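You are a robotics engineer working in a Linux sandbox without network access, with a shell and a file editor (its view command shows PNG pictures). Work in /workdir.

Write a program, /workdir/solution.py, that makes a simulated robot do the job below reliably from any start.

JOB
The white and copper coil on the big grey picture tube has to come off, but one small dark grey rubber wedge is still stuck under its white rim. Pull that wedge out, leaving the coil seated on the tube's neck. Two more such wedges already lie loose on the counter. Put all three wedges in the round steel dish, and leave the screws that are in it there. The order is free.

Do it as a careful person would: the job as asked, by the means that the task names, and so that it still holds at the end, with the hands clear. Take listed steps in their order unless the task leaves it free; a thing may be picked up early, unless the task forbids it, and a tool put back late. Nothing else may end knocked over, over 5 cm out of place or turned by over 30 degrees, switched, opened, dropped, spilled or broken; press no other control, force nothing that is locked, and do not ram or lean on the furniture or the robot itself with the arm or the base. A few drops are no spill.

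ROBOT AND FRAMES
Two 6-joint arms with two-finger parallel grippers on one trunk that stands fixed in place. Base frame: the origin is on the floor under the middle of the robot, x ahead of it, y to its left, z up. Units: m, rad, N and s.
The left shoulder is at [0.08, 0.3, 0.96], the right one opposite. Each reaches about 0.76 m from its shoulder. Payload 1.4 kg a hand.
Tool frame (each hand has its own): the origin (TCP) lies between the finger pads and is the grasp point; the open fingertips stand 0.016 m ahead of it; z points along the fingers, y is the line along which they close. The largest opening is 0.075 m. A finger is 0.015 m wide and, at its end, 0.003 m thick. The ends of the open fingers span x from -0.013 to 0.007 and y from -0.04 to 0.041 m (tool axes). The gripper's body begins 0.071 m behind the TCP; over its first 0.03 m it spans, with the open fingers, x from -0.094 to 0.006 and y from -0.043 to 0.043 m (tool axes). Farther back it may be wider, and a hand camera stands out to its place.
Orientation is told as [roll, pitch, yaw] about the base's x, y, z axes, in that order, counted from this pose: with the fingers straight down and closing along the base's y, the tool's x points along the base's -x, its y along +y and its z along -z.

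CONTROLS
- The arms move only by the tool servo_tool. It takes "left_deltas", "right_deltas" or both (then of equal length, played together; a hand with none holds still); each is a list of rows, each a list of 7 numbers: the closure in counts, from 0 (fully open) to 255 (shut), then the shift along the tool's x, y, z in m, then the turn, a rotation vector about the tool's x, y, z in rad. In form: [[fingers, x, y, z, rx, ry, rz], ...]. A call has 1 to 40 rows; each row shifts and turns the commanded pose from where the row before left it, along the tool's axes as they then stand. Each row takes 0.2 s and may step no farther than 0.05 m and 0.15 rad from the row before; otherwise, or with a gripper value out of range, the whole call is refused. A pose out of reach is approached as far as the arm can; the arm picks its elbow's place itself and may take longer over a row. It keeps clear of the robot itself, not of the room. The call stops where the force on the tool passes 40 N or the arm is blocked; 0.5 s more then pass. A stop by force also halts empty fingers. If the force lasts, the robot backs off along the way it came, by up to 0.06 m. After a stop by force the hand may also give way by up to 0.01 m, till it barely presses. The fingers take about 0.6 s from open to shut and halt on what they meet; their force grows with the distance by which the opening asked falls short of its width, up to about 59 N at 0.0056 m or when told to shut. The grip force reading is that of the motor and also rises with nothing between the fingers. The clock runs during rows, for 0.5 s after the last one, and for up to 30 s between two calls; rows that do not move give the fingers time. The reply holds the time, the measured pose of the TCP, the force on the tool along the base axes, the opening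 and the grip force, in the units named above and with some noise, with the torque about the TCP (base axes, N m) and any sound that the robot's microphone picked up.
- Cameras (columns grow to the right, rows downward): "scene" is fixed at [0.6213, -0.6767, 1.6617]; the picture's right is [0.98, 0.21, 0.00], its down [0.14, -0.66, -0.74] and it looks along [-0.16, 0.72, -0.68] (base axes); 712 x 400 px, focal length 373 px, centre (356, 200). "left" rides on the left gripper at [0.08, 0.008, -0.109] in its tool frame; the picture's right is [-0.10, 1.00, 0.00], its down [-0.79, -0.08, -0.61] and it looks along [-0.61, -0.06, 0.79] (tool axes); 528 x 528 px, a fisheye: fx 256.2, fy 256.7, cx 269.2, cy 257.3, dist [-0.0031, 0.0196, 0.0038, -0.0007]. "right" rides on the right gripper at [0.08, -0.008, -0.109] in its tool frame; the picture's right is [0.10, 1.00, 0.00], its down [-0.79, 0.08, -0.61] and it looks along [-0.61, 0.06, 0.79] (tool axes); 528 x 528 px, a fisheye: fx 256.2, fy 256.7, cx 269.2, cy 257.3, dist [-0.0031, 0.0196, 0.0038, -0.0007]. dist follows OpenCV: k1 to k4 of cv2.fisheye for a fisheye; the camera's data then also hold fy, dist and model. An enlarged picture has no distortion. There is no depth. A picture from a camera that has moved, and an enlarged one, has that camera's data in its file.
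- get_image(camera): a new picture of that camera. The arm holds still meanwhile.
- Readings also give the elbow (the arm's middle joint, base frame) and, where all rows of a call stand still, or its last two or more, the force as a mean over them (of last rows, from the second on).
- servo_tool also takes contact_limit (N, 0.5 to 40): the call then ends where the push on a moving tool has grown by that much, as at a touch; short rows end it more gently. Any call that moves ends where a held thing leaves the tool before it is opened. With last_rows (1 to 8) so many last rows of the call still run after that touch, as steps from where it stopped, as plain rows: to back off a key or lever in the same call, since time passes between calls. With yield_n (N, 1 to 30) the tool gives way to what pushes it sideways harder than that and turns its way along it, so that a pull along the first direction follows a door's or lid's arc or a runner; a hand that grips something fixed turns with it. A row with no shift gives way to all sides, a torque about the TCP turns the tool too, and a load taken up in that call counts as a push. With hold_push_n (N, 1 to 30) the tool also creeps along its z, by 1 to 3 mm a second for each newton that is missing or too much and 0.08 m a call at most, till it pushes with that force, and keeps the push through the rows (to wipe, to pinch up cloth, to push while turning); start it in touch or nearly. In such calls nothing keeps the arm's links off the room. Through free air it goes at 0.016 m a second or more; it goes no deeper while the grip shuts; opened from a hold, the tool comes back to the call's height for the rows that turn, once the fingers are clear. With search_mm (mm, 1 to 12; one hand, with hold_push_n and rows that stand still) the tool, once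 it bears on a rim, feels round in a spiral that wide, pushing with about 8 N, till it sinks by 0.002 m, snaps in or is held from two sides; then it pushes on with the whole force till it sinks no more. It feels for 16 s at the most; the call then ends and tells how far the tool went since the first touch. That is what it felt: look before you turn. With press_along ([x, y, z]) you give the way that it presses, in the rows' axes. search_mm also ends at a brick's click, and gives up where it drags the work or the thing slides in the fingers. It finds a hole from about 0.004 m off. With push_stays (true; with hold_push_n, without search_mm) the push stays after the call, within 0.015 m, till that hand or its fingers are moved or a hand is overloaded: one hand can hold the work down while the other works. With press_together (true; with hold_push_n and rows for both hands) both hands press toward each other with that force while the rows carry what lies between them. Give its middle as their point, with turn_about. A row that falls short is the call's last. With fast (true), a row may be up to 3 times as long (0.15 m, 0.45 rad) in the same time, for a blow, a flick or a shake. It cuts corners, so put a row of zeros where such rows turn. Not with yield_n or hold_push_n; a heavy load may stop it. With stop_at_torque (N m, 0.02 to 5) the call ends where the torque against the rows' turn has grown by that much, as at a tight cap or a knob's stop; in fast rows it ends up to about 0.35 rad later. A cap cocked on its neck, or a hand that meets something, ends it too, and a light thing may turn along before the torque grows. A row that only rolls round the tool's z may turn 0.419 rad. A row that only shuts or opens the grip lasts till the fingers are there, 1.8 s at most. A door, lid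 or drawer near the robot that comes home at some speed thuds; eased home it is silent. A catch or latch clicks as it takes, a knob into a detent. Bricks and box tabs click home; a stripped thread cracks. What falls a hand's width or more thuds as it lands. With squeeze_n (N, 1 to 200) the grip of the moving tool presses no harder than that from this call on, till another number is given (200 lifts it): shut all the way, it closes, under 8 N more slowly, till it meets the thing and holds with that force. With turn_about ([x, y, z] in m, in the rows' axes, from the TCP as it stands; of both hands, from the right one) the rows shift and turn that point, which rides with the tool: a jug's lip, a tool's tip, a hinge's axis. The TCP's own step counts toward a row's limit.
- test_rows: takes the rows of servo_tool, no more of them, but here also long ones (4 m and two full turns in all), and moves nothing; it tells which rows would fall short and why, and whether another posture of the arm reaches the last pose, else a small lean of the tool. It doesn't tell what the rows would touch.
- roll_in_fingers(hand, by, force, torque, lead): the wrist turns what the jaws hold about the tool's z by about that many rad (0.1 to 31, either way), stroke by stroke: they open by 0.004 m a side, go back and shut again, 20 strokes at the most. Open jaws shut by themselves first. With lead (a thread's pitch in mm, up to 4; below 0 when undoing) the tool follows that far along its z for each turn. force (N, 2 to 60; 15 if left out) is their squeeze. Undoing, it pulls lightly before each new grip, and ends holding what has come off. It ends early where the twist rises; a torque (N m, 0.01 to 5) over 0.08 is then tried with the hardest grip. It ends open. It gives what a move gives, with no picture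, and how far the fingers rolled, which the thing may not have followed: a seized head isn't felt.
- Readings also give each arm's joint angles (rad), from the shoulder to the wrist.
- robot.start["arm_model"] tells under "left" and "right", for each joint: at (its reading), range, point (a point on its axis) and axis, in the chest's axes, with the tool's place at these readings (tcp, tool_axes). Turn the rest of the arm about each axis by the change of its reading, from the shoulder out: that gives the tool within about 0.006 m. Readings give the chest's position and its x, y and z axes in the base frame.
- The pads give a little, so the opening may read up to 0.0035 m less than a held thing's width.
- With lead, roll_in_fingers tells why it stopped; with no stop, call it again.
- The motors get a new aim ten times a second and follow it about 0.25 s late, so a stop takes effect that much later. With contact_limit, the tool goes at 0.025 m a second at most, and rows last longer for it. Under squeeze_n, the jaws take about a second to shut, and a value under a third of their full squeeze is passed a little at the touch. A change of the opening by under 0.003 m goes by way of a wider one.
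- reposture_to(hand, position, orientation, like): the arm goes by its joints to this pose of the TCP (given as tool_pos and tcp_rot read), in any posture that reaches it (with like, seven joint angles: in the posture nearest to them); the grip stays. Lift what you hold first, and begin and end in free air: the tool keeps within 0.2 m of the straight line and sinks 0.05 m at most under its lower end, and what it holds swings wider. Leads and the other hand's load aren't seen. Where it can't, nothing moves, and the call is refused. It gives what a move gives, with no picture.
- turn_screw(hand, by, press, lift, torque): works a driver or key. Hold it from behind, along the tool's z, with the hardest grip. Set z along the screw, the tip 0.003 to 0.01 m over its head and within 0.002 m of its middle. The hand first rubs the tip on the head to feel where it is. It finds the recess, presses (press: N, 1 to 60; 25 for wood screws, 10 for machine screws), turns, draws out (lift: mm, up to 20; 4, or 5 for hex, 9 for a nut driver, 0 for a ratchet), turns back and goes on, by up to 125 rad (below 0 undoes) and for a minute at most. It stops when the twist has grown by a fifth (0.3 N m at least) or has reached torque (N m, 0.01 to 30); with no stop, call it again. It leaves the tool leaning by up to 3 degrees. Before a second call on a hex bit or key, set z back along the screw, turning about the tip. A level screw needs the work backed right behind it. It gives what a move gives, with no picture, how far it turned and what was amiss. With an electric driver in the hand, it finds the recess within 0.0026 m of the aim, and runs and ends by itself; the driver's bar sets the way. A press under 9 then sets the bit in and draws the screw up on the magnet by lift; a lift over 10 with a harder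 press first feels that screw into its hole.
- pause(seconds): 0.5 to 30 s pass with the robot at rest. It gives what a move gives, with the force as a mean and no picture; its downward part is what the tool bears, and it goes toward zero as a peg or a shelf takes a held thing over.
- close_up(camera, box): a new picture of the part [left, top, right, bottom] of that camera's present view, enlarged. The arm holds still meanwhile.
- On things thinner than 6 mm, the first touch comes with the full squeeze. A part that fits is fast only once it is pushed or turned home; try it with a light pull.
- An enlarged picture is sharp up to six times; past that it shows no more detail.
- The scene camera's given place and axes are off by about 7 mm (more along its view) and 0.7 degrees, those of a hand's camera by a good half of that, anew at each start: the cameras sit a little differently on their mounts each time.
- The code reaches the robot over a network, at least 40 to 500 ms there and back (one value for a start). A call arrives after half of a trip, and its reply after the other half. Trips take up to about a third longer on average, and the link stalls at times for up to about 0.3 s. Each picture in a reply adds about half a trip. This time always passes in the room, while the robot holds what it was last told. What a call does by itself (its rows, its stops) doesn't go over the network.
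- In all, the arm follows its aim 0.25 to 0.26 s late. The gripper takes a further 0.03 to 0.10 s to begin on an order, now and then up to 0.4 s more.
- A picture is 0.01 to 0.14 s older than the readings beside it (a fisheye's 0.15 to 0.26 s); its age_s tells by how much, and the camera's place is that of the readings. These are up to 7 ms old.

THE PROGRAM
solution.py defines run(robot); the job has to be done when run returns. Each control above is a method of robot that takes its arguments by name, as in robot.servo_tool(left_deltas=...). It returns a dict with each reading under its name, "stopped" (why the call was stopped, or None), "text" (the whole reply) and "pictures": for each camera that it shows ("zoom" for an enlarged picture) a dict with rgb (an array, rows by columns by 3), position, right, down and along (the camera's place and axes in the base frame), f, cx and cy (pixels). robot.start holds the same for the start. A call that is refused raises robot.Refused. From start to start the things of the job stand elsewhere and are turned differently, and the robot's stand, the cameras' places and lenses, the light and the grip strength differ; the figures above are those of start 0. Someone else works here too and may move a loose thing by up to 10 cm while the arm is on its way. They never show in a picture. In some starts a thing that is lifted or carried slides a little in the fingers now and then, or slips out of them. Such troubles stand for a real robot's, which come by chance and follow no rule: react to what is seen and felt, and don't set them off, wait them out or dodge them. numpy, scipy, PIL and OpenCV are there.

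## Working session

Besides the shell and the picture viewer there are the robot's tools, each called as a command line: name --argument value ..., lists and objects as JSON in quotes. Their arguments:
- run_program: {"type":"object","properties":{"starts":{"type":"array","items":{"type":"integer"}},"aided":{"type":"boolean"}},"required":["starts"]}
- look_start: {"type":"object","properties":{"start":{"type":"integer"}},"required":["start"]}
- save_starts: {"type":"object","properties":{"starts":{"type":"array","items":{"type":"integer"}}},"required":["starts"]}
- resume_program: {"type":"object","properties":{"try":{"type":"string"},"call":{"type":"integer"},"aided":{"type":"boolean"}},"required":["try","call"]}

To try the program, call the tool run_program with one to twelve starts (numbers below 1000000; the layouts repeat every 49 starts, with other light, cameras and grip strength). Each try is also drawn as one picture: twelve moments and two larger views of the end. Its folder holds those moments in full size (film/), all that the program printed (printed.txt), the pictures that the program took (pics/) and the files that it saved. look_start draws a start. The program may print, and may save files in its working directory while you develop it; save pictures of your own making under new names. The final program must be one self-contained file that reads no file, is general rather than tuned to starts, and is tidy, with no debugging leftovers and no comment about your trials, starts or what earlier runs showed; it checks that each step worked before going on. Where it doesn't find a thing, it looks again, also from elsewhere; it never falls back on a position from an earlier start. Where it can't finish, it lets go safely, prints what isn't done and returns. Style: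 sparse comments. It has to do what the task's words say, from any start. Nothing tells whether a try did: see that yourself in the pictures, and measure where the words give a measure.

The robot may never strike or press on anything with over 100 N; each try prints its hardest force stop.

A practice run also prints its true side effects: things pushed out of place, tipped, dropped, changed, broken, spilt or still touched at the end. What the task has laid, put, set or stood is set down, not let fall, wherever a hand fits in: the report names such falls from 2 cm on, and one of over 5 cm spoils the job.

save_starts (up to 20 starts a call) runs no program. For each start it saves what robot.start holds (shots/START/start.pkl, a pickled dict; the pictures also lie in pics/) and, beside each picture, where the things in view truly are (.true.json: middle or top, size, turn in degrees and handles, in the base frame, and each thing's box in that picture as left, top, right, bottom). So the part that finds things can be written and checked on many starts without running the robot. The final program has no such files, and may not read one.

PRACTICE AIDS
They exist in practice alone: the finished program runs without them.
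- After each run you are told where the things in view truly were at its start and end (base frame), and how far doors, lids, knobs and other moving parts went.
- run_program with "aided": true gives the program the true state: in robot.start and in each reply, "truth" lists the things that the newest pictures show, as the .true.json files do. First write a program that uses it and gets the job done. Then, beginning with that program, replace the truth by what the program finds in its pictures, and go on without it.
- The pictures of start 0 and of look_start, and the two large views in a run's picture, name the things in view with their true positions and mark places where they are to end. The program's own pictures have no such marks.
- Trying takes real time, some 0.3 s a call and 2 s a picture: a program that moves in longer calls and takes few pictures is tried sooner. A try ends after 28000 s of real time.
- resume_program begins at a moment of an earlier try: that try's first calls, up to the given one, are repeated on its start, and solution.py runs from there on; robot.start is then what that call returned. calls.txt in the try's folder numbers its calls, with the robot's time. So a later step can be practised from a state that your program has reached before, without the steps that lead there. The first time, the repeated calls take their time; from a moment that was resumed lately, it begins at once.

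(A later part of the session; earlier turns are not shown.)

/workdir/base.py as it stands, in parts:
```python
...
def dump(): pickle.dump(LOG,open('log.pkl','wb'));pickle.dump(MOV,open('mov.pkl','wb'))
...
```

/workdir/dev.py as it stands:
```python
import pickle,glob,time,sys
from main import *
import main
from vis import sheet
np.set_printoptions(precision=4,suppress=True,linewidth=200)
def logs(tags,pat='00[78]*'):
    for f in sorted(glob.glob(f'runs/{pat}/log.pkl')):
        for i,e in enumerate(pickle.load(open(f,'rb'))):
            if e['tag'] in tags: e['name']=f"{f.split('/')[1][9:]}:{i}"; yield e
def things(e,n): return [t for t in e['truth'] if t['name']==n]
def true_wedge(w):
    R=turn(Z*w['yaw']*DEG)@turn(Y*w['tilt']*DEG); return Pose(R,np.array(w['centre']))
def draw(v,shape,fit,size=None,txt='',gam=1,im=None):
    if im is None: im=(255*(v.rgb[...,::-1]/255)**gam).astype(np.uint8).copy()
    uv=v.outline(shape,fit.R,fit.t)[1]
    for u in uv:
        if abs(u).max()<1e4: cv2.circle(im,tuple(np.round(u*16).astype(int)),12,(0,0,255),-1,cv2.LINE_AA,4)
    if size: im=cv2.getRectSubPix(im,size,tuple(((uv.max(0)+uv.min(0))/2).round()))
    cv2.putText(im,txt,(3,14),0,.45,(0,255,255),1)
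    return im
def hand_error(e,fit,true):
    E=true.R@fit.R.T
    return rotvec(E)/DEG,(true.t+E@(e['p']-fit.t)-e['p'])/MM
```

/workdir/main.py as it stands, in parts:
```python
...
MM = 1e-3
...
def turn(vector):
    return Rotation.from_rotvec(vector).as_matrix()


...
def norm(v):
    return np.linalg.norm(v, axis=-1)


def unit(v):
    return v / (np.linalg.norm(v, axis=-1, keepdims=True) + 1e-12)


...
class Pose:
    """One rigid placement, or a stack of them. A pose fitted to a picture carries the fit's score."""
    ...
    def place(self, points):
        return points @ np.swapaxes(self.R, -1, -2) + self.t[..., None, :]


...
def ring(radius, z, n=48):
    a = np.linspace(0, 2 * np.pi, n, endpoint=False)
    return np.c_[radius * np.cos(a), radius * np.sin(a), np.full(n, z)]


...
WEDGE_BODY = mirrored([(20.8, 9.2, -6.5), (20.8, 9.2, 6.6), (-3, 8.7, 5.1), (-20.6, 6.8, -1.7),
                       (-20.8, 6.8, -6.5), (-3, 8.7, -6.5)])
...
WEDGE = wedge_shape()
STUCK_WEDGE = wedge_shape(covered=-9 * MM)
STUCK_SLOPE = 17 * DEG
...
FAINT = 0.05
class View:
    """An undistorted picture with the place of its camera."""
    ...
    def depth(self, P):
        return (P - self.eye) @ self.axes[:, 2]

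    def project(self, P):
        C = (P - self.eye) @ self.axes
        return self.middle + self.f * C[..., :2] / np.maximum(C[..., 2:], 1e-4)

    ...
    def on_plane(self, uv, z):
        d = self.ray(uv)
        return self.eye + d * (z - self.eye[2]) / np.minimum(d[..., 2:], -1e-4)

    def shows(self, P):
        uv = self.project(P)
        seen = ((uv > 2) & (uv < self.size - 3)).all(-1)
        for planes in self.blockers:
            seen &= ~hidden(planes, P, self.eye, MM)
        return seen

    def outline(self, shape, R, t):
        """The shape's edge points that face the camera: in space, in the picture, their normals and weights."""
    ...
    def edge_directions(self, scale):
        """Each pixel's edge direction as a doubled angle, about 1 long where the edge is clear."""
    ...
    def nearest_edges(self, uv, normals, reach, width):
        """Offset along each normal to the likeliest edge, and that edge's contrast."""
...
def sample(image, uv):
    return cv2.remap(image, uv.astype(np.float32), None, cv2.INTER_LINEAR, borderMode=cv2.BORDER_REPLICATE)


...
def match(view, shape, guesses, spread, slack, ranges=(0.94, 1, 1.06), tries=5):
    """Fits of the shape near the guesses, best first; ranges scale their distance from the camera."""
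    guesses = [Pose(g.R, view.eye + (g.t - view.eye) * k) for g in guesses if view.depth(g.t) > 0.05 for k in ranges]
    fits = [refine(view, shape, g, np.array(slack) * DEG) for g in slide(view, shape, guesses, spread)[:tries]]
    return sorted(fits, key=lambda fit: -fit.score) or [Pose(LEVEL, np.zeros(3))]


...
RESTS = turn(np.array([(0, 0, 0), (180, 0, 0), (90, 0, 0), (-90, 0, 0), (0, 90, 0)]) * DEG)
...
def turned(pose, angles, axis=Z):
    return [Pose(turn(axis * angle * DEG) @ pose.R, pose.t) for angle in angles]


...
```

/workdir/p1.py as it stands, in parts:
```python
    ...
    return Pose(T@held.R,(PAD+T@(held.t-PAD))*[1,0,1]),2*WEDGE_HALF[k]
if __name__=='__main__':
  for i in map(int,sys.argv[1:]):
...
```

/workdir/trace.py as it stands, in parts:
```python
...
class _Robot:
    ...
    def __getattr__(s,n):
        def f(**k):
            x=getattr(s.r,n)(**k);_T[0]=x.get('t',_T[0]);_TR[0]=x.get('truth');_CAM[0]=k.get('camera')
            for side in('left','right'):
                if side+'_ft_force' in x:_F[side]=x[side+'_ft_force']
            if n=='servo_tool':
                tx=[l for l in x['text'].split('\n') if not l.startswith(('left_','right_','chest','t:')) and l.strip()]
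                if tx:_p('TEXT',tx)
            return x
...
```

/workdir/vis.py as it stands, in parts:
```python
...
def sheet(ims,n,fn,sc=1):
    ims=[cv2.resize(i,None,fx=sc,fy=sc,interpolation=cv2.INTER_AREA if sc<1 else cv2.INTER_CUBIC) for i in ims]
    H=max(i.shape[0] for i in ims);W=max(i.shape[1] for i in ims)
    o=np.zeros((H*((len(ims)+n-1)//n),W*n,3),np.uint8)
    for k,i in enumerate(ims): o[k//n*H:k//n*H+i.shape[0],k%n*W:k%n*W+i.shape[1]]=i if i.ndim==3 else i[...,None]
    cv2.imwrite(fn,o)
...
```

```bash
cd /workdir && head -150 runs/015_start0/trace.txt | cut -c1-250
```

```text
  3.8  TEXT ["right joints allow a turn about the tool's z of: [2.094, -2.094]"]
  3.8  play right pad [ 0.333 -0.301  1.015] [ 0. 14.  0.] lag [-0.  1.  4.] F [-1.4, -1.5, -2.9] gap 74.9
  7.9  TEXT ["right joints allow a turn about the tool's z of: [2.094, -2.094]"]
  7.9  play right pad [ 0.388 -0.25   1.212] [ 8. 46.  0.] lag [-0.  1. -0.] F [2.3, -1.0, 4.3] gap 74.9
 12.4  TEXT ["left joints allow a turn about the tool's z of: [2.094, -2.094]"]
 12.4  play left pad [0.333 0.3   1.015] [-0. 14.  0.] lag [0. 0. 4.] F [-0.3, 1.3, -4.1] gap 74.9
 16.4  TEXT ["left joints allow a turn about the tool's z of: [2.094, -2.094]"]
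 16.4  play left pad [0.388 0.251 1.213] [-8. 46.  0.] lag [-0. -2. -0.] F [-2.5, 1.6, -5.2] gap 74.9
 16.4  survey 
 16.4    see_round right DISH -> <[ 0.526 -0.075  0.893] [-143.   -2.    3.] 0.79>
 16.4    see_screws -> [<[ 0.547 -0.062  0.906] [-144.    0.    0.] 0.68> <[ 0.502 -0.062  0.906] [-141.    0.    0.] 0.65> <[ 0.526 -0.1    0.906] [-147.   -0.    0.] 0.63>]
 16.4    anchor right 0.79 twist [3.  0.1 0. ] offset [ 0.  0. -2.]
 16.4    anchor right 0.79 twist [ 3.   0.2 -0. ] offset [ 0. -0. -2.]
 16.4    see_round left DISH -> <[ 0.544 -0.06   0.921] [129.   2.  -1.] 0.72>
 16.4    anchor left 0.72 twist [1.  2.2 0. ] offset [-7. -4. -9.]
 16.4    see_round scene DISH -> <[ 0.532 -0.052  0.903] [-81.  -0.   0.] 0.80>
 16.4    anchor scene 0.80 twist [0.  0.4 0. ] offset [-1. -6. -3.]
 16.4    find_tube -> <[0.746 0.249 0.9  ] [-60.   0.   0.] 0.61>
 16.4    see_round right MUG -> <[ 0.527 -0.444  0.909] [149.   0.  -0.] 0.70>
 16.4    see_round right MUG -> <[ 0.735 -0.493  0.909] [156.  -2.  -1.] 0.49>
 16.4    see_round right BOTTLE -> <[ 0.659 -0.458  0.897] [156.   4.  -0.] 0.66>
 16.4    see_round right BOTTLE -> <[ 0.59  -0.076  0.926] [-149.  -12.   -1.] 0.41>
 16.4    see_round left MUG -> <[0.697 0.383 0.902] [-166.    2.    7.] 0.21>
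 16.4    see_round left MUG -> <[0.761 0.268 0.946] [180.   1.  -4.] 0.36>
 16.4    see_round left BOTTLE -> <[0.888 0.245 0.898] [177.   2.   0.] 0.39>
 16.4    see_round left BOTTLE -> <[0.77  0.252 0.908] [177.  -0.   0.] 0.42>
 16.4    find_stuck left -> [<[0.644 0.224 1.05 ] [-165.   19.   -2.] 0.60> <[0.793 0.348 1.05 ] [50. 20.  8.] 0.57>]
 16.4    dark_spots -> [[ 0.372  0.225  0.906] [ 0.37   0.118  0.906] [ 0.638 -0.097  0.906] [ 0.708  0.158  1.054] [ 0.37  -0.175  0.906] [ 0.663  0.215  1.049]]
 16.4    see_wedges -> []
 16.4    see_wedges -> []
 16.4    see_wedges -> [<[ 0.644 -0.102  0.906] [99. -0. -0.] 0.71>]
 16.4    see_wedges -> [<[0.722 0.178 1.065] [-39.  -7. -68.] 0.50>]
 16.4    see_wedges -> []
 16.4  plan_grasp right -> plan(right cost 145.9 pad [0.637 0.222 1.047] [15. 35. -0.] open 43 room 17.4 el 0.00 None)
 16.4  plan_grasp left -> plan(left cost 1.5 pad [0.636 0.222 1.047] [15. 49. -0.] open 43 room 32.6 el 0.41 None)
 16.4  inspect_dish  left
 46.3    TEXT ["left joints allow a turn about the tool's z of: [2.094, -2.094]"]
 46.3    play left pad [ 0.525 -0.055  1.03 ] [-37.  43.  -0.] lag [-0. -3. -5.] F [-5.8, 4.9, -3.4] gap 74.9
 46.3    see_round left DISH -> <[ 0.512 -0.075  0.901] [137.   1.   0.] 0.63>
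 46.3    anchor left 0.63 twist [1.8 2.7 0. ] offset [  7.  11. -10.]
 46.3    see_screws -> [<[ 0.545 -0.044  0.913] [140.   0.   0.] 0.64> <[ 0.525 -0.084  0.913] [123.   0.   0.] 0.64> <[ 0.501 -0.046  0.913] [123.   0.   0.] 0.61>]
 46.3    see_wedges -> []
 46.3  fetch  plan(left cost 1.5 pad [0.636 0.222 1.047] [15. 49. -0.] open 43 room 32.6 el 0.56 None) <[0.644 0.224 1.05 ] [-165.   19.   -2.] 0.60>
 56.2    TEXT ["left joints allow a turn about the tool's z of: [2.443, -1.571]"]
 56.2    play left pad [0.637 0.22  1.094] [15. 53. -1.] lag [-1.  2.  8.] F [-2.3, 1.0, -2.2] gap 43.0
 56.2    anchor left 0.58 twist [2.9 0.6 0.1] offset [-10.   4. -13.]
 56.2    plan_grasp left -> plan(left cost 2.0 pad [0.636 0.222 1.047] [15. 52.  0.] open 43 room 32.8 el 0.39 None)
 60.6    TEXT ["left joints allow a turn about the tool's z of: [2.443, -1.745]"]
 60.6    play left pad [0.634 0.221 1.102] [15. 58. -3.] lag [ 2.  1. -0.] F [-6.4, 0.7, -3.1] gap 43.0
 60.6    anchor left 0.63 twist [ 3.8 -0.4  0.1] offset [-11.   3. -12.]
 60.6    touch_down  left <[0.628 0.22  1.054] [-165.   52.  180.] 0.00> 
 63.6      TEXT ["left joints allow a turn about the tool's z of: [2.443, -1.571]"]
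 63.6      play left pad [0.635 0.221 1.082] [15. 56. -2.] lag [ 1.  1. -5.] F [-7.6, 2.0, -4.5] gap 43.0
 63.6      anchor left 0.63 twist [ 3.3 -0.5  0.1] offset [-11.   4. -11.]
 67.4      TEXT ["left joints allow a turn about the tool's z of: [2.443, -1.745]"]
 67.4      play left pad [0.637 0.221 1.048] [15. 53. -1.] lag [ -1.   1. -13.] F [4.5, -2.2, 7.7] gap 43.0
 67.4    anchor left 0.73 twist [3.  1.5 0. ] offset [ -6.   6. -10.]
 69.5    TEXT ["left joints allow a turn about the tool's z of: [2.443, -1.745]"]
 69.5    play left pad [0.642 0.223 1.049] [15. 51. -0.] lag [ -1.   1. -13.] F [3.4, -1.4, 5.7] gap 17.6
 69.5    see_held <[-0.004  0.     0.014] [  2.  32. 180.] 0.72> gap 17.6
 69.5    pull_out  left <[0.644 0.224 1.05 ] [-165.   19.   -2.] 0.60>
 71.1      TEXT ["left joints allow a turn about the tool's z of: [2.443, -1.745]"]
 71.1      play left pad [0.641 0.224 1.049] [15. 51. -0.] lag [ 0. -0. -1.] F [-3.8, 0.3, -1.6] gap 17.5
 72.5      TEXT ["left joints allow a turn about the tool's z of: [2.443, -1.571]"]
 72.5      play left pad [0.64  0.221 1.05 ] [15. 53. -1.] lag [-9. -1. -6.] F [14.0, -1.4, 6.1] gap 17.5
 73.9      TEXT ["left joints allow a turn about the tool's z of: [2.443, -1.571]"]
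 73.9      play left pad [0.625 0.218 1.044] [15. 52. -1.] lag [-6. -1. -4.] F [6.7, -1.1, 4.7] gap 17.5
 75.4      TEXT ["left joints allow a turn about the tool's z of: [2.443, -1.571]"]
 75.4      play left pad [0.614 0.216 1.04 ] [15. 52. -1.] lag [-6. -1. -4.] F [6.9, -1.4, 3.5] gap 17.5
 77.9    TEXT ["left joints allow a turn about the tool's z of: [2.443, -1.571]"]
 77.9    play left pad [0.613 0.216 1.08 ] [15. 53. -1.] lag [ 2. -1. -4.] F [-7.1, 3.3, -4.2] gap 17.5
 77.9    see_held <[-0.003  0.     0.013] [  1.  32. 180.] 0.74> gap 17.5
 77.9  stow  left
 77.9    plan_placing left -> plan(left cost 2.8 pad [ 0.491 -0.081  0.921] [-71.  34.  -1.] open 27 room 6.2 el 0.44 None)
 88.6    TEXT ["left joints allow a turn about the tool's z of: [1.571, -2.618]"]
 88.6    play left pad [ 0.493 -0.078  0.974] [-70.  38.   1.] lag [-2. -3.  2.] F [3.7, -2.4, 1.9] gap 17.5
 88.6    see_held <[-0.003  0.     0.013] [   2.   32. -180.] 0.75> gap 17.5
 88.6    see_round left DISH -> <[ 0.512 -0.06   0.899] [121.  -1.  -0.] 0.58>
 88.6    anchor left 0.58 twist [1.8 1.3 0. ] offset [  7.  10. -10.]
 88.6    touch_down  left <[ 0.489 -0.075  0.93 ] [ 110.   34. -179.] 0.00> 
 92.2      TEXT ["left joints allow a turn about the tool's z of: [1.571, -2.618]"]
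 92.2      play left pad [ 0.492 -0.079  0.949] [-71.  35.  -1.] lag [-1. -2.  2.] F [4.3, -2.0, 1.1] gap 17.5
 92.2      see_round left DISH -> <[ 0.524 -0.058  0.899] [121.  -0.   0.] 0.64>
 92.2      anchor left 0.64 twist [1.8 1.2 0. ] offset [ 7. 10. -9.]
 96.0      TEXT ["left joints allow a turn about the tool's z of: [1.571, -2.618]"]
 96.0      play left pad [ 0.492 -0.08   0.921] [-71.  35.  -0.] lag [ -1.  -1. -12.] F [5.4, -4.7, 4.9] gap 17.5
 97.8    TEXT ["left joints allow a turn about the tool's z of: [1.571, -2.618]"]
 97.8    play left pad [ 0.492 -0.079  0.922] [-71.  35.  -0.] lag [ -1.  -1. -13.] F [2.0, -2.0, 0.7] gap 26.4
100.6    TEXT ["left joints allow a turn about the tool's z of: [1.571, -1.047]"]
100.6    play left pad [ 0.492 -0.079  0.979] [-71.  37.   1.] lag [ 0. -1. -2.] F [-4.9, 4.0, -2.6] gap 26.4
100.6  inspect_dish  left
104.7    TEXT ["left joints allow a turn about the tool's z of: [2.094, -2.094]"]
104.7    play left pad [ 0.524 -0.058  1.023] [-38.  42.  -0.] lag [0. 0. 2.] F [-2.7, 3.2, -1.4] gap 26.4
104.7    see_round left DISH -> <[ 0.528 -0.058  0.901] [137.   0.  -0.] 0.61>
104.7    anchor left 0.61 twist [1.6 1.7 0. ] offset [  5.  11. -10.]
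104.7    see_screws -> [<[ 0.547 -0.045  0.913] [145.   0.   0.] 0.65> <[ 0.526 -0.085  0.913] [134.   0.  -0.] 0.63> <[ 0.502 -0.047  0.913] [133.   0.   0.] 0.60>]
104.7    see_wedges -> [<[ 0.495 -0.087  0.92 ] [109.  -0.   0.] 0.54>]
104.7  survey 
115.7    TEXT ["left joints allow a turn about the tool's z of: [2.094, -2.094]"]
115.7    play left pad [0.389 0.248 1.211] [-8. 46.  0.] lag [-1.  1.  1.] F [2.9, -0.6, 5.3] gap 74.7
115.7    see_round right DISH -> <[ 0.525 -0.059  0.9  ] [-141.    0.   -0.] 0.78>
115.7    anchor right 0.78 twist [3.  0.1 0. ] offset [-0.  1. -2.]
115.7    see_round left DISH -> <[ 0.541 -0.039  0.9  ] [129.  -0.  -1.] 0.74>
115.7    anchor left 0.74 twist [1.2 2.2 0. ] offset [ -8.  -6. -10.]
115.7    see_round scene DISH -> <[ 0.525 -0.057  0.899] [-81.   0.   0.] 0.78>
115.7    anchor scene 0.78 twist [-0.2  0.6 -0. ] offset [ 0. -3. -0.]
115.7    find_stuck left -> []
115.7    find_stuck right -> [<[0.653 0.322 1.05 ] [114.  25.   2.] 0.68>]
115.7    dark_spots -> [[ 0.37   0.12   0.906] [ 0.375  0.228  0.906] [ 0.638 -0.097  0.906] [ 0.71   0.158  1.055] [ 0.37  -0.175  0.906] [ 0.508 -0.13   0.906]]
115.7    see_wedges -> []
115.7    see_wedges -> []
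115.7    see_wedges -> [<[ 0.644 -0.101  0.906] [99. -0. -0.] 0.72>]
115.7    see_wedges -> [<[0.722 0.179 1.066] [-40.  -7. -69.] 0.49>]
115.7    see_wedges -> []
115.7  plan_grasp right -> plan(right cost 207.6 pad [0.652 0.323 1.049] [109.  47.  -0.] open 43 room -23.1 el 0.00 None)
115.7  plan_grasp left -> plan(left cost 161.6 pad [0.651 0.325 1.048] [-63.  65.   0.] open 43 room 33.0 el 0.00 None)
115.7  inspect_dish  left
136.5    TEXT ["left joints allow a turn about the tool's z of: [2.094, -2.094]"]
136.5    play left pad [ 0.524 -0.054  1.029] [-37.  43.  -0.] lag [ 1. -4. -4.] F [-7.6, 6.7, -4.9] gap 74.7
136.5    see_round left DISH -> <[ 0.511 -0.077  0.901] [137.   1.   0.] 0.63>
136.5    anchor left 0.63 twist [1.9 2.5 0. ] offset [  6.  11. -11.]
136.5    see_screws -> [<[ 0.546 -0.044  0.913] [139.   0.   0.] 0.64> <[ 0.525 -0.084  0.913] [123.   0.  -0.] 0.63> <[ 0.501 -0.046  0.913] [122.   0.   0.] 0.63>]
136.5    see_wedges -> [<[ 0.495 -0.087  0.92 ] [108.   0.   0.] 0.54>]
136.5  fetch  plan(left cost 161.6 pad [0.651 0.325 1.048] [-63.  65.   0.] open 43 room 33.0 el 0.00 None) <[0.653 0.322 1.05 ] [114.  25.   2.] 0.68>
143.8    TEXT ["left joints allow a turn about the tool's z of: [2.094, -2.094]"]
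143.8    play left pad [ 0.54  -0.036  1.135] [-37.  57.   1.] lag [-1.  0.  3.] F [7.2, -5.0, 4.9] gap 42.9
152.7    TEXT ["left joints allow a turn about the tool's z of: [1.222, -0.175]"]
153.7    TEXT ["left joints allow a turn about the tool's z of: [1.222, -0.175]"]
153.7    play left pad [0.652 0.323 1.208] [-58.  82.  32.] lag [-1.  2.  6.] F [-3.2, -2.0, -2.6] gap 42.9
156.9    TEXT ["left joints allow a turn about the tool's z of: [1.047, -0.175]"]
156.9    play left pad [0.649 0.324 1.105] [-62.  73.  17.] lag [ 2.  1. -2.] F [-6.4, -2.3, -3.0] gap 42.9
156.9    anchor left 0.41 twist [2.2 1.4 0.1] offset [ 26.  31. -36.]
156.9    plan_grasp left -> plan(left cost 160.8 pad [0.651 0.325 1.048] [-63.  65.   0.] open 43 room 32.9 el 0.00 None)
161.3    TEXT ["left joints allow a turn about the tool's z of: [1.047, -0.175]"]
161.3    play left pad [0.654 0.328 1.093] [-62.  72.  16.] lag [-3. -3. 10.] F [3.9, 2.2, 0.7] gap 42.9
161.3    anchor left 0.41 twist [1.4 1.  0. ] offset [ 41.  29. -52.]
161.3    TROUBLE fetch the hand cannot get at a wedge
161.3  survey 
167.3    TEXT ["right joints allow a turn about the tool's z of: [2.269, -1.745]"]
167.3    play right pad [ 0.506 -0.298  1.246] [15. 60. -2.] lag [ 2. -0. -2.] F [0.0, 0.9, 0.0] gap 74.9
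175.5    TEXT ["left joints allow a turn about the tool's z of: [1.92, -2.269]"]
175.5    play left pad [0.511 0.299 1.24 ] [-15.  64.   3.] lag [-3. -1.  3.] F [2.6, 1.6, 2.9] gap 74.9
175.5    see_round right DISH -> <[ 0.527 -0.057  0.901] [-118.    0.   -0.] 0.79>
175.5    anchor right 0.79 twist [2.9 0.1 0. ] offset [-3.  1. -2.]
175.5    see_round left DISH -> <[ 0.576 -0.025  0.861] [110.  -0.  -1.] 0.73>
175.5    anchor left 0.73 twist [1.1 1.8 0. ] offset [ 41.  29. -13.]
175.5    see_round scene DISH -> <[ 0.525 -0.059  0.901] [-86.  -0.  -0.] 0.79>
175.5    anchor scene 0.79 twist [-0.   0.6  0. ] offset [ 0. -3. -3.]
175.5    find_stuck left -> [<[0.835 0.379 1.05 ] [84. 18. -2.] 0.46>]
175.5    dark_spots -> [[ 0.638 -0.1    0.906] [ 0.868  0.248  1.041] [ 0.718  0.15   1.055] [ 0.683  0.198  1.053] [ 0.825  0.19   1.058] [ 0.868  0.073  0.995]]
```

```bash
cd /workdir && cat >> dev.py <<'E'
def mkview(e):
    return View(dict(rgb=cv2.imdecode(e['png'],1),f=e['f'],cx=e['middle'][0]+.5,cy=e['middle'][1]+.5),Pose(e['axes'],e['eye']))
def runlog(pat):
    for f in sorted(glob.glob(f'runs/{pat}/log.pkl')):
        for i,e in enumerate(pickle.load(open(f,'rb'))):
            e['name']=f"{f.split('/')[1][9:]}:{i}";e['dir']=f[:-8];yield e
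E
cat > sv.py <<'E'
# sv.py pat who tmin tmax minscore [n] [scale]
from dev import *
pat,who=sys.argv[1:3];t0,t1,ms=map(float,sys.argv[3:6]);n=int(sys.argv[6]) if len(sys.argv)>6 else 24;sc=float(sys.argv[7]) if len(sys.argv)>7 else .5
ims=[]
for e in runlog(pat):
    if (who=='all' or e['who'] in who.split(',')) and t0<=e['t']<=t1:
        F=[f for f in e['fits'] if f[3]>=ms]
        if not F: continue
        v=mkview(e);im=None
        for s,R,t,score in F: im=draw(v,getattr(main,s),Pose(R,t),None,'',.7,im)
        if e['cam']!='scene': im=im[::-1,::-1]
        im=cv2.resize(im,(int(528*sc),)*2,interpolation=cv2.INTER_AREA)
        cv2.putText(im,f"{e['name']} {e['cam'][0]} t{e['t']:.0f} {e['who'][-6:]} {max(f[3] for f in F):.2f}",(3,14),0,.45,(0,255,255),1);ims.append(im)
print(len(ims));sheet(ims[:n],int(3.1/sc),'v/a.png')
E
python sv.py 015_start0 find_stuck,see_wedges 0 500 .44 36; sed -i "s/('left_','right_','chest','t:')/('left','right','chest','t:')/" trace.py
```

```text
40
```

View /workdir/v/a.png

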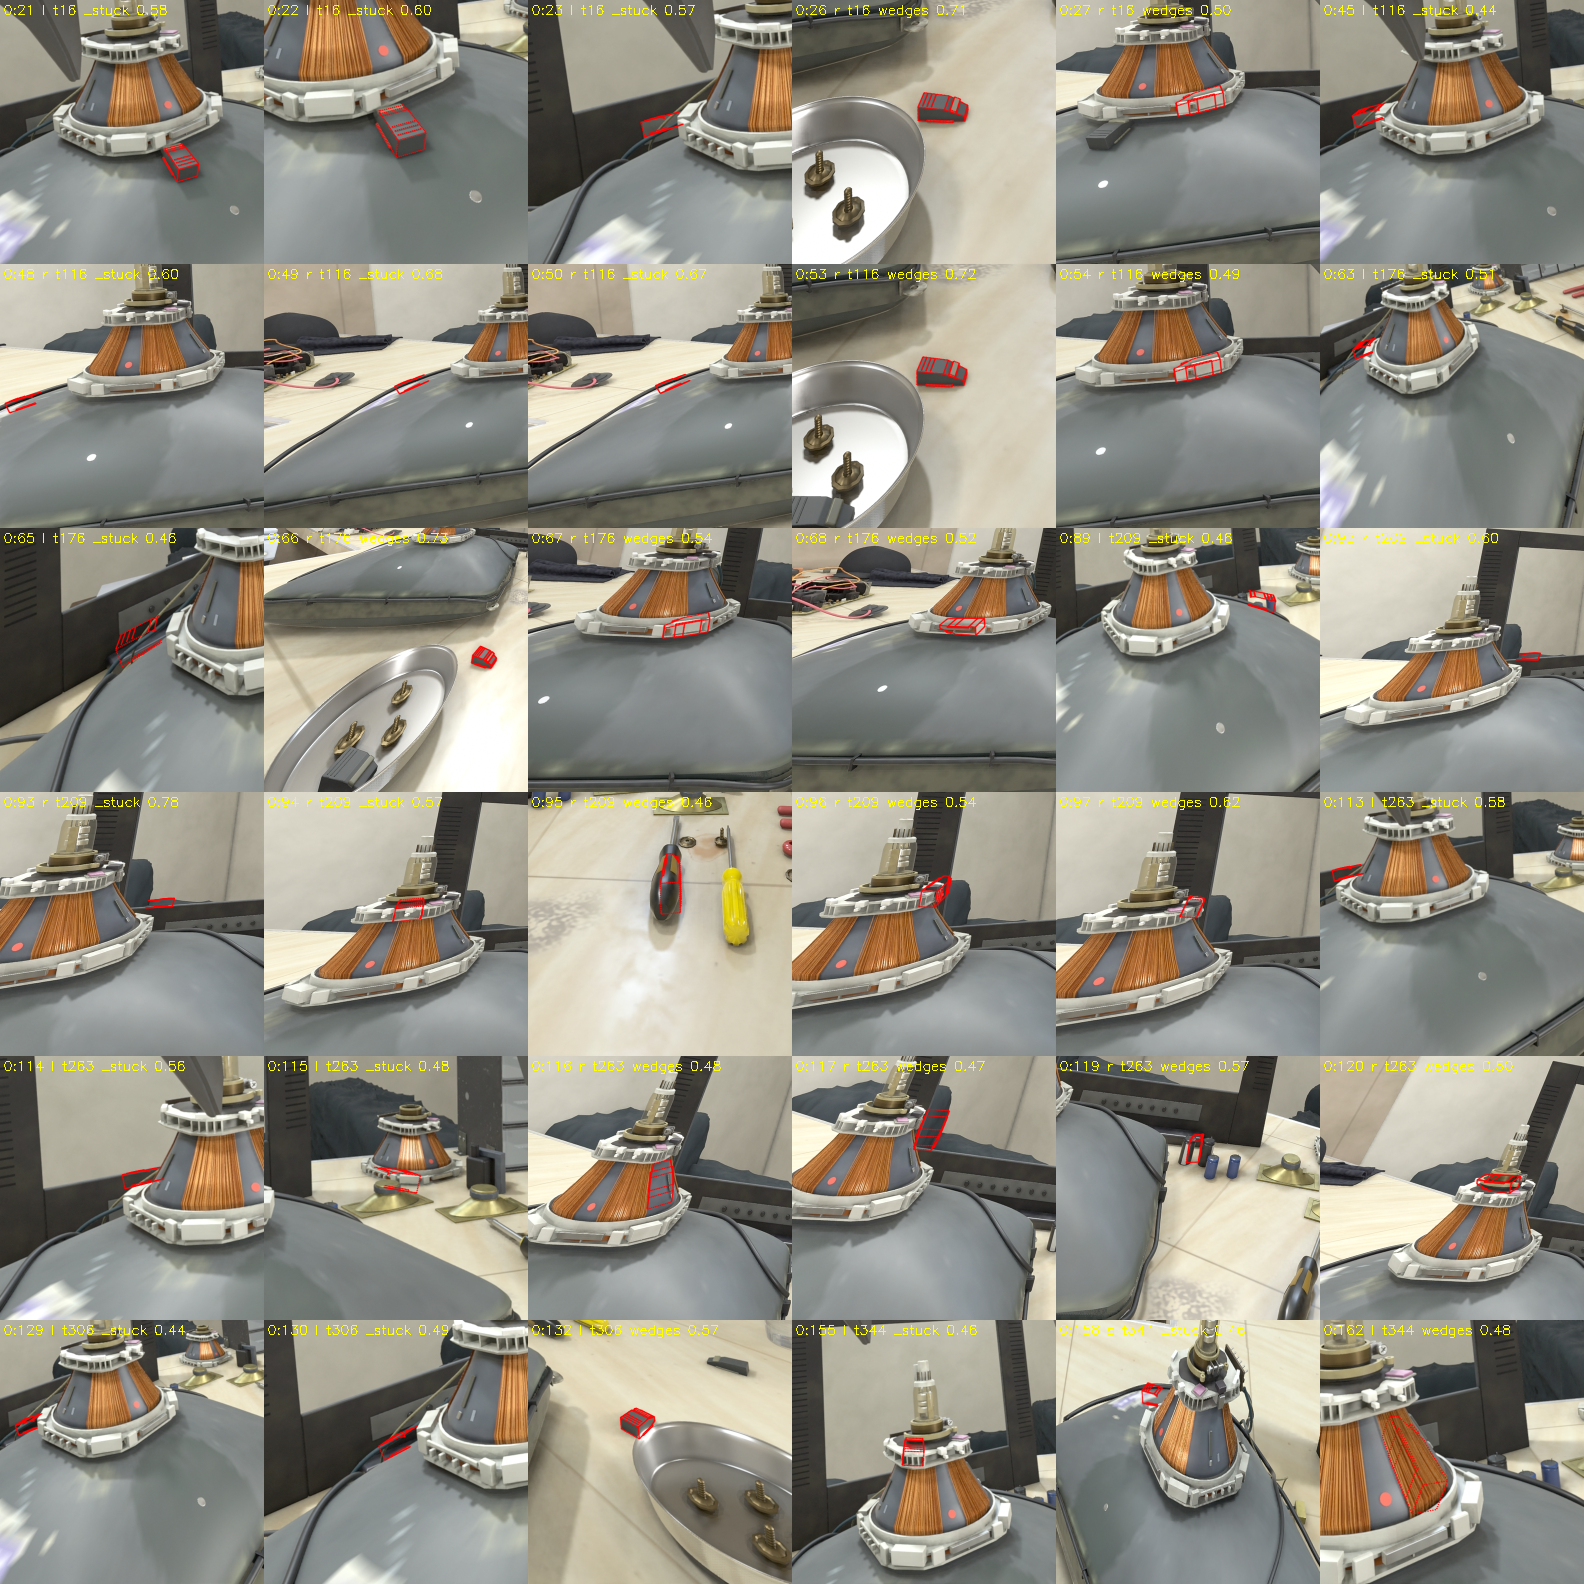

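```bash
cd /workdir && python - <<'E'
from dev import *
import collections
print(collections.Counter((e['tag'],e.get('side')) for f in glob.glob('runs/00[78]*/log.pkl') for e in pickle.load(open(f,'rb'))))
E
cat t3.py | head -20; ls -la runs/015_start0 | head; du -sh runs/015_start0
```

```text
Counter({('w', 'right'): 100, ('k', 'left'): 49, ('kf', 'left'): 49, ('wf', 'right'): 36, ('sr', 'right'): 33, ('d', 'right'): 32, ('d', 'left'): 23, ('g0', 'right'): 19, ('ss', 'right'): 11, ('g0', 'left'): 11, ('fish', 'right'): 8, ('wide', 'right'): 8, ('fish', 'left'): 8, ('wide', 'left'): 8, ('df', 'right'): 8, ('df', 'left'): 7, ('g100', 'right'): 3, ('g160', 'right'): 3, ('g255', 'right'): 3, ('g100', 'left'): 3, ('g160', 'left'): 3, ('g255', 'left'): 3})
from dev import *
def dish(x): return Shape(loop_edges(ring(x[0],.042,120),1)+loop_edges(ring(x[1],x[2],100),.6),3.8*MM,opening=(x[0],.042))
x=np.array([.0742,.0615,.014])
E=list(logs(('d','ss')))
for it in range(3):
  S=dish(x);obs=[];rr=[];ims=[]
  for e in E:
    v=View(e['pic']);D=np.array(things(e,'steel parts dish')[0]['centre']);D[2]=.9
    hand=e['tag']=='d';sl=np.array([3,3,.01] if hand else [.7,.7,.01])*DEG
    fit=Pose(np.eye(3),D)
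    for k in(1,.4):
        turns=[turn(np.array([a,b,0])*DEG*k)@fit.R for a in(-3,0,3) for b in(-3,0,3)] if hand else [np.eye(3)]
        fit=match(v,S,fit.t,turns,.06*k,sl,ranges=1+k*np.linspace(-.08,.08,7))
    P,uv,nn,w=v.outline(S,fit.R,fit.t);st=S.step*v.f/v.depth(fit.t);off,c=v.nearest_edges(uv,nn,st*.5,st)
    ok=c>.1;isrim=((P-fit.t)@fit.R)[:,2]>.03
    if hand: obs.append((v,fit,(uv+nn*off[:,None])[ok],isrim[ok]))
    else: rr.append(norm(fit.t-v.eye)/norm(D-v.eye))
    r,dp=hand_error(e,fit,Pose(np.eye(3),D))
    if it==2:
        print(e['name'],e['tag'],e['side'][0],round(fit.score,2),r[:2].round(1),dp.round(0) if hand else '',end=' | ' )
total 76784
drwxr-xr-x  4 agent agent     4096 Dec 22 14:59 .
drwxr-xr-x 31 agent agent     4096 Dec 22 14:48 ..
-rw-r--r--  1 agent agent     5817 Jan  1  1970 calls.txt
drwxr-xr-x  2 agent agent     4096 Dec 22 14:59 film
-rw-r--r--  1 agent agent  1458888 Jan  1  1970 film.png
-rw-r--r--  1 agent agent 77020399 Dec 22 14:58 log.pkl
drwxr-xr-x  2 agent agent    20480 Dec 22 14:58 pics
-rw-r--r--  1 agent agent      386 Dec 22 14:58 printed.txt
-rw-r--r--  1 agent agent    51850 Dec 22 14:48 solution.py
155M	runs/015_start0
```

```bash
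cd /workdir && cat > ds.py <<'E'
# dataset of true and false wedge fits
from dev import *
rng=np.random.default_rng(0);out=[];t0=time.time()
for e in list(logs(('w','wf','k','kf')))[::2]+list(logs(('sr','d','df'),'00[78]*'))[::2]+list(logs(('coil','dish2','mug','bottle'),'014*')):
    v=View(e['pic']);W=[true_wedge(t) for t in things(e,'rubber wedge')];F=[]
    if e['tag'] in('w','wf','k','kf') and W:
        w=min(W,key=lambda w:norm(v.project(w.t)-264));S=STUCK_WEDGE if w.t[2]>1 else WEDGE
        f=match(v,S,turned(w,(-8,0,8)),.04,(3,3,10))[0]
        if norm(f.t-w.t)<.05:F.append((1,S is WEDGE,f))
    for k in range(3):
        P=v.on_plane(rng.uniform(60,468,2),1.05 if e['tag'] in('k','kf','coil') else .906)
        if not .12<norm(P-v.eye)<.8: continue
        S=STUCK_WEDGE if e['tag'] in('k','kf','coil') and k else WEDGE
        G=turned(Pose(turn(Y*STUCK_SLOPE),P),range(100,260,7)) if S is STUCK_WEDGE else [g for r in RESTS for g in turned(Pose(r,P),range(0,360,10))]
        f=match(v,S,G,.025,(3,3,10),(1,),8)[0]
        pos=[x[2].t for x in F if x[0]]
        if f.score>.25 and all(norm(np.cross(unit(f.t-v.eye),p-v.eye))>.035 for p in pos) and all(norm(np.cross(unit(f.t-v.eye),w.t-v.eye))>(.02 if pos else .05) for w in W):F.append((0,S is WEDGE,f))
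    out.append((e['name'],e['tag'],e['pic'],F))
pickle.dump(out,open('ds.pkl','wb'));print(len(out),time.time()-t0)
E
python ds.py
cat > ds2.py <<'E'
from dev import *
INS=MM*np.array(list(product(np.linspace(-3,17,6),(-6,0,6),(-3.5,0,3))))
def feats(v,S,f):
    c=sample(v.smooth,v.project(f.place(INS))[None])[0]
    br=np.percentile(c.max(1),90);ch=np.percentile(np.ptp(c,axis=1)/(c.max(1)+20),90)
    P,uv,n,w=v.outline(S,f.R,f.t);step=S.step*v.f/v.depth(f.t)
    sc=min(1,2.5/step);fld=v.edge_directions(sc);nx,ny=n.T;d=np.c_[nx*nx-ny*ny,2*nx*ny]
    ag=np.max([(sample(fld,((uv+k*n*step+.5)*sc-.5)[None])[0]*d).sum(1) for k in(-.3,0,.3)],0)
    o=(ag*w).sum()/w.sum()
    hull=ConvexHull(v.project(f.place(WEDGE_BODY))).equations;dd=uv@hull[:,:2].T+hull[:,2];sil=dd.max(1)>-.5*step;on=hull[dd.argmax(1),:2]
    A=(n.T*w*sil)@n;B=(n.T*w*sil*ag.clip(0))@n
    ev=np.linalg.eigvals(np.linalg.solve(A,B)).real.min()
    return f.score,o,ev,br,ch
if __name__=='__main__':
  R=[];I=[]
  for name,tag,pic,F in pickle.load(open('ds.pkl','rb')):
    v=View(pic)
    for pos,loose,f in F:
        S=WEDGE if loose else STUCK_WEDGE;x=feats(v,S,f);R.append((pos,loose,*x))
        s=int(.07*v.f/v.depth(f.t));im=cv2.resize(draw(v,S,f,(s,s),'',.7),(170,170))[::-1,::-1].copy();cv2.putText(im,'%.2f %.2f %.2f %d %.2f'%x,(1,12),0,.38,(0,255,255),1);I.append(im)
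  R=np.array(R)
  for pos in(1,0):
    for l in(1,0):
        r=R[(R[:,0]==pos)&(R[:,1]==l),2:];print(pos,l,len(r));print(np.percentile(r,[0,2,10,50,90,98,100],axis=0).T.round(2))
  ok=(R[:,5]<140)&(R[:,6]<.25)
  a=[i for i in np.argsort(R[:,3]) if R[i,0]][:18];b=[i for i in np.argsort(-R[:,3]) if not R[i,0] and ok[i]][:27]
  sheet([I[i] for i in a+b],9,'v/a.png')
E
python ds2.py
```

```text
193 135.75289487838745
1 1 67
[[  0.43   0.46   0.58   0.66   0.72   0.76   0.79]
 [  0.32   0.46   0.55   0.65   0.69   0.7    0.71]
 [  0.29   0.4    0.54   0.65   0.7    0.72   0.73]
 [ 39.43  39.91  49.31  63.33  83.49 105.81 120.55]
 [  0.06   0.07   0.08   0.11   0.18   0.24   0.29]]
1 0 49
[[  0.45   0.48   0.52   0.6    0.68   0.74   0.75]
 [  0.38   0.41   0.43   0.58   0.66   0.68   0.68]
 [  0.24   0.29   0.35   0.49   0.54   0.6    0.6 ]
 [ 42.17  45.12  65.47  86.34 116.59 137.29 141.47]
 [  0.05   0.05   0.06   0.1    0.15   0.18   0.2 ]]
0 1 182
[[  0.25   0.25   0.28   0.37   0.55   0.66   0.81]
 [  0.16   0.21   0.25   0.35   0.5    0.59   0.7 ]
 [  0.01   0.02   0.04   0.13   0.29   0.46   0.59]
 [  0.56  23.09  49.01 117.4  217.71 254.69 254.82]
 [  0.02   0.03   0.06   0.18   0.32   0.7    0.79]]
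0 0 18
[[  0.28   0.29   0.32   0.39   0.54   0.58   0.59]
 [  0.16   0.17   0.19   0.38   0.51   0.53   0.54]
 [  0.     0.01   0.06   0.25   0.37   0.47   0.48]
 [ 40.77  44.44  53.55 122.03 226.23 233.68 235.51]
 [  0.06   0.06   0.1    0.16   0.23   0.27   0.3 ]]
```

View /workdir/v/a.png

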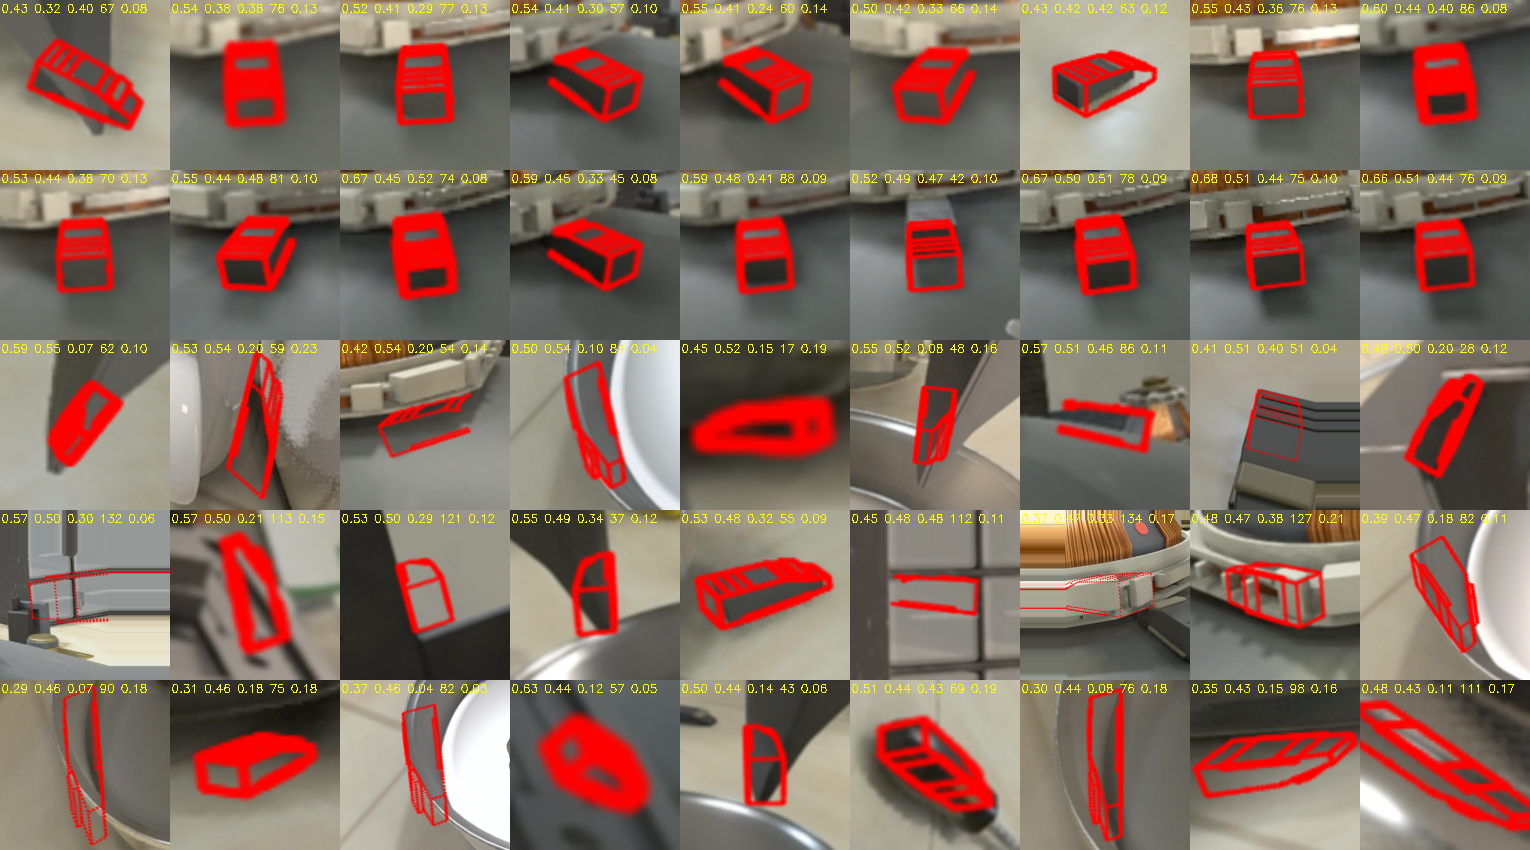

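```bash
cd /workdir && cat > ds3.py <<'E'
from dev import *
INS=MM*np.array(list(product(np.linspace(-3,17,6),(-6,0,6),(-3.5,0,3))))
def mine(n,w,s): return max(0,np.linalg.eigvals(np.linalg.solve((n.T*w)@n,(n.T*w*s)@n)).real.min())
def feats(v,S,f):
    c=sample(v.smooth,v.project(f.place(INS))[None])[0]
    br=np.percentile(c.max(1),90);ch=np.percentile(np.ptp(c,axis=1)/(c.max(1)+20),75)
    P,uv,n,w=v.outline(S,f.R,f.t);step=S.step*v.f/v.depth(f.t);w=w*1.0;sh=v.shows(P)
    sc=min(1,2.5/step);fld=v.edge_directions(sc);nx,ny=n.T;d=np.c_[nx*nx-ny*ny,2*nx*ny]
    ag=np.max([(sample(fld,((uv+k*n*step+.5)*sc-.5)[None])[0]*d).sum(1) for k in(-.3,0,.3)],0)*sh
    a0=(sample(fld,((uv+.5)*sc-.5)[None])[0]*d).sum(1)*sh
    reach=max(step*.3,1.5);off,con=v.nearest_edges(uv,n,reach,step);sup=con/(con+FAINT)*np.exp(-.5*(off/(.7*reach))**2)*sh
    hull=ConvexHull(v.project(f.place(WEDGE_BODY))).equations;dd=uv@hull[:,:2].T+hull[:,2];sil=dd.max(1)>-.5*step;on=hull[dd.argmax(1),:2]
    g=lambda k:np.log(sample(v.smooth,(uv+on*k*step)[None])[0].mean(1)+20)
    sg=g(1)-g(-1);sg=sg/(abs(sg)+.15)
    dirs=ring(1,0,8)[:,:2];ww=(on@dirs.T).clip(0)**2*(w*sil)[:,None]
    D=((ww*(sg*ag.clip(0))[:,None]).sum(0)/(ww.sum(0)+1e-9))
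    E=((ww*ag[:,None]).sum(0)/(ww.sum(0)+1e-9))
    o=(ag*w).sum()/w.sum()
    return dict(br=br,ch=ch,score=f.score,A=mine(n,w,sup),B=mine(n,w,ag),B0=mine(n,w,a0),C=mine(n,w*sil,ag),AB=mine(n,w,np.sqrt(sup*ag.clip(0))),D=D.min(),E=E.min(),sC=np.sqrt(f.score*mine(n,w*sil,ag)),sB=np.sqrt(f.score*mine(n,w,a0)),pol=(sg*w*sil).sum()/(w*sil).sum())
R=[]
for name,tag,pic,F in pickle.load(open('ds.pkl','rb')):
    v=View(pic)
    for pos,loose,f in F: R.append((pos,loose,feats(v,WEDGE if loose else STUCK_WEDGE,f)))
ok=lambda x:x['br']<160 and x['ch']<.3
for k in R[0][2]:
    g=lambda p,l:[x[k] for a,b,x in R if a==p and (l is None or b==l) and (p or ok(x))]
    print(k.ljust(6),'loose',np.percentile(g(1,1),[0,3,10,50]).round(2),'stuck',np.percentile(g(1,0),[0,3,10,50]).round(2),'false',np.percentile(g(0,None),[50,90,97,100]).round(2),len(g(0,None)))
E
python ds3.py
```

```text
br     loose [39.43 40.65 49.31 63.33] stuck [42.17 50.73 65.47 86.34] false [ 88.2  135.41 150.41 158.47] 117
ch     loose [0.04 0.05 0.06 0.09] stuck [0.03 0.04 0.05 0.09] false [0.15 0.25 0.28 0.3 ] 117
score  loose [0.43 0.52 0.58 0.66] stuck [0.45 0.49 0.52 0.6 ] false [0.38 0.56 0.61 0.81] 117
A      loose [0.33 0.46 0.51 0.6 ] stuck [0.32 0.4  0.46 0.58] false [0.23 0.38 0.48 0.77] 117
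B      loose [0.24 0.27 0.39 0.55] stuck [0.27 0.3  0.36 0.54] false [0.   0.24 0.33 0.44] 117
B0     loose [0.2  0.22 0.35 0.5 ] stuck [0.22 0.25 0.32 0.49] false [0.   0.2  0.29 0.4 ] 117
C      loose [0.14 0.37 0.47 0.62] stuck [0.19 0.23 0.29 0.44] false [0.   0.24 0.37 0.46] 117
AB     loose [0.29 0.37 0.46 0.54] stuck [0.33 0.36 0.4  0.53] false [0.12 0.28 0.37 0.55] 117
D      loose [-0.36  0.08  0.18  0.5 ] stuck [-0.47 -0.47 -0.41 -0.31] false [-0.09  0.04  0.06  0.12] 117
E      loose [-0.    0.17  0.51  0.62] stuck [-0.04  0.05  0.17  0.35] false [-0.04  0.2   0.26  0.43] 117
sC     loose [0.3  0.4  0.58 0.63] stuck [0.32 0.35 0.41 0.52] false [0.01 0.35 0.42 0.61] 117
sB     loose [0.3  0.36 0.48 0.58] stuck [0.33 0.37 0.42 0.54] false [0.   0.28 0.36 0.55] 117
pol    loose [0.52 0.53 0.67 0.79] stuck [-0.39 -0.34 -0.22 -0.08] false [0.2  0.46 0.57 0.61] 117
```

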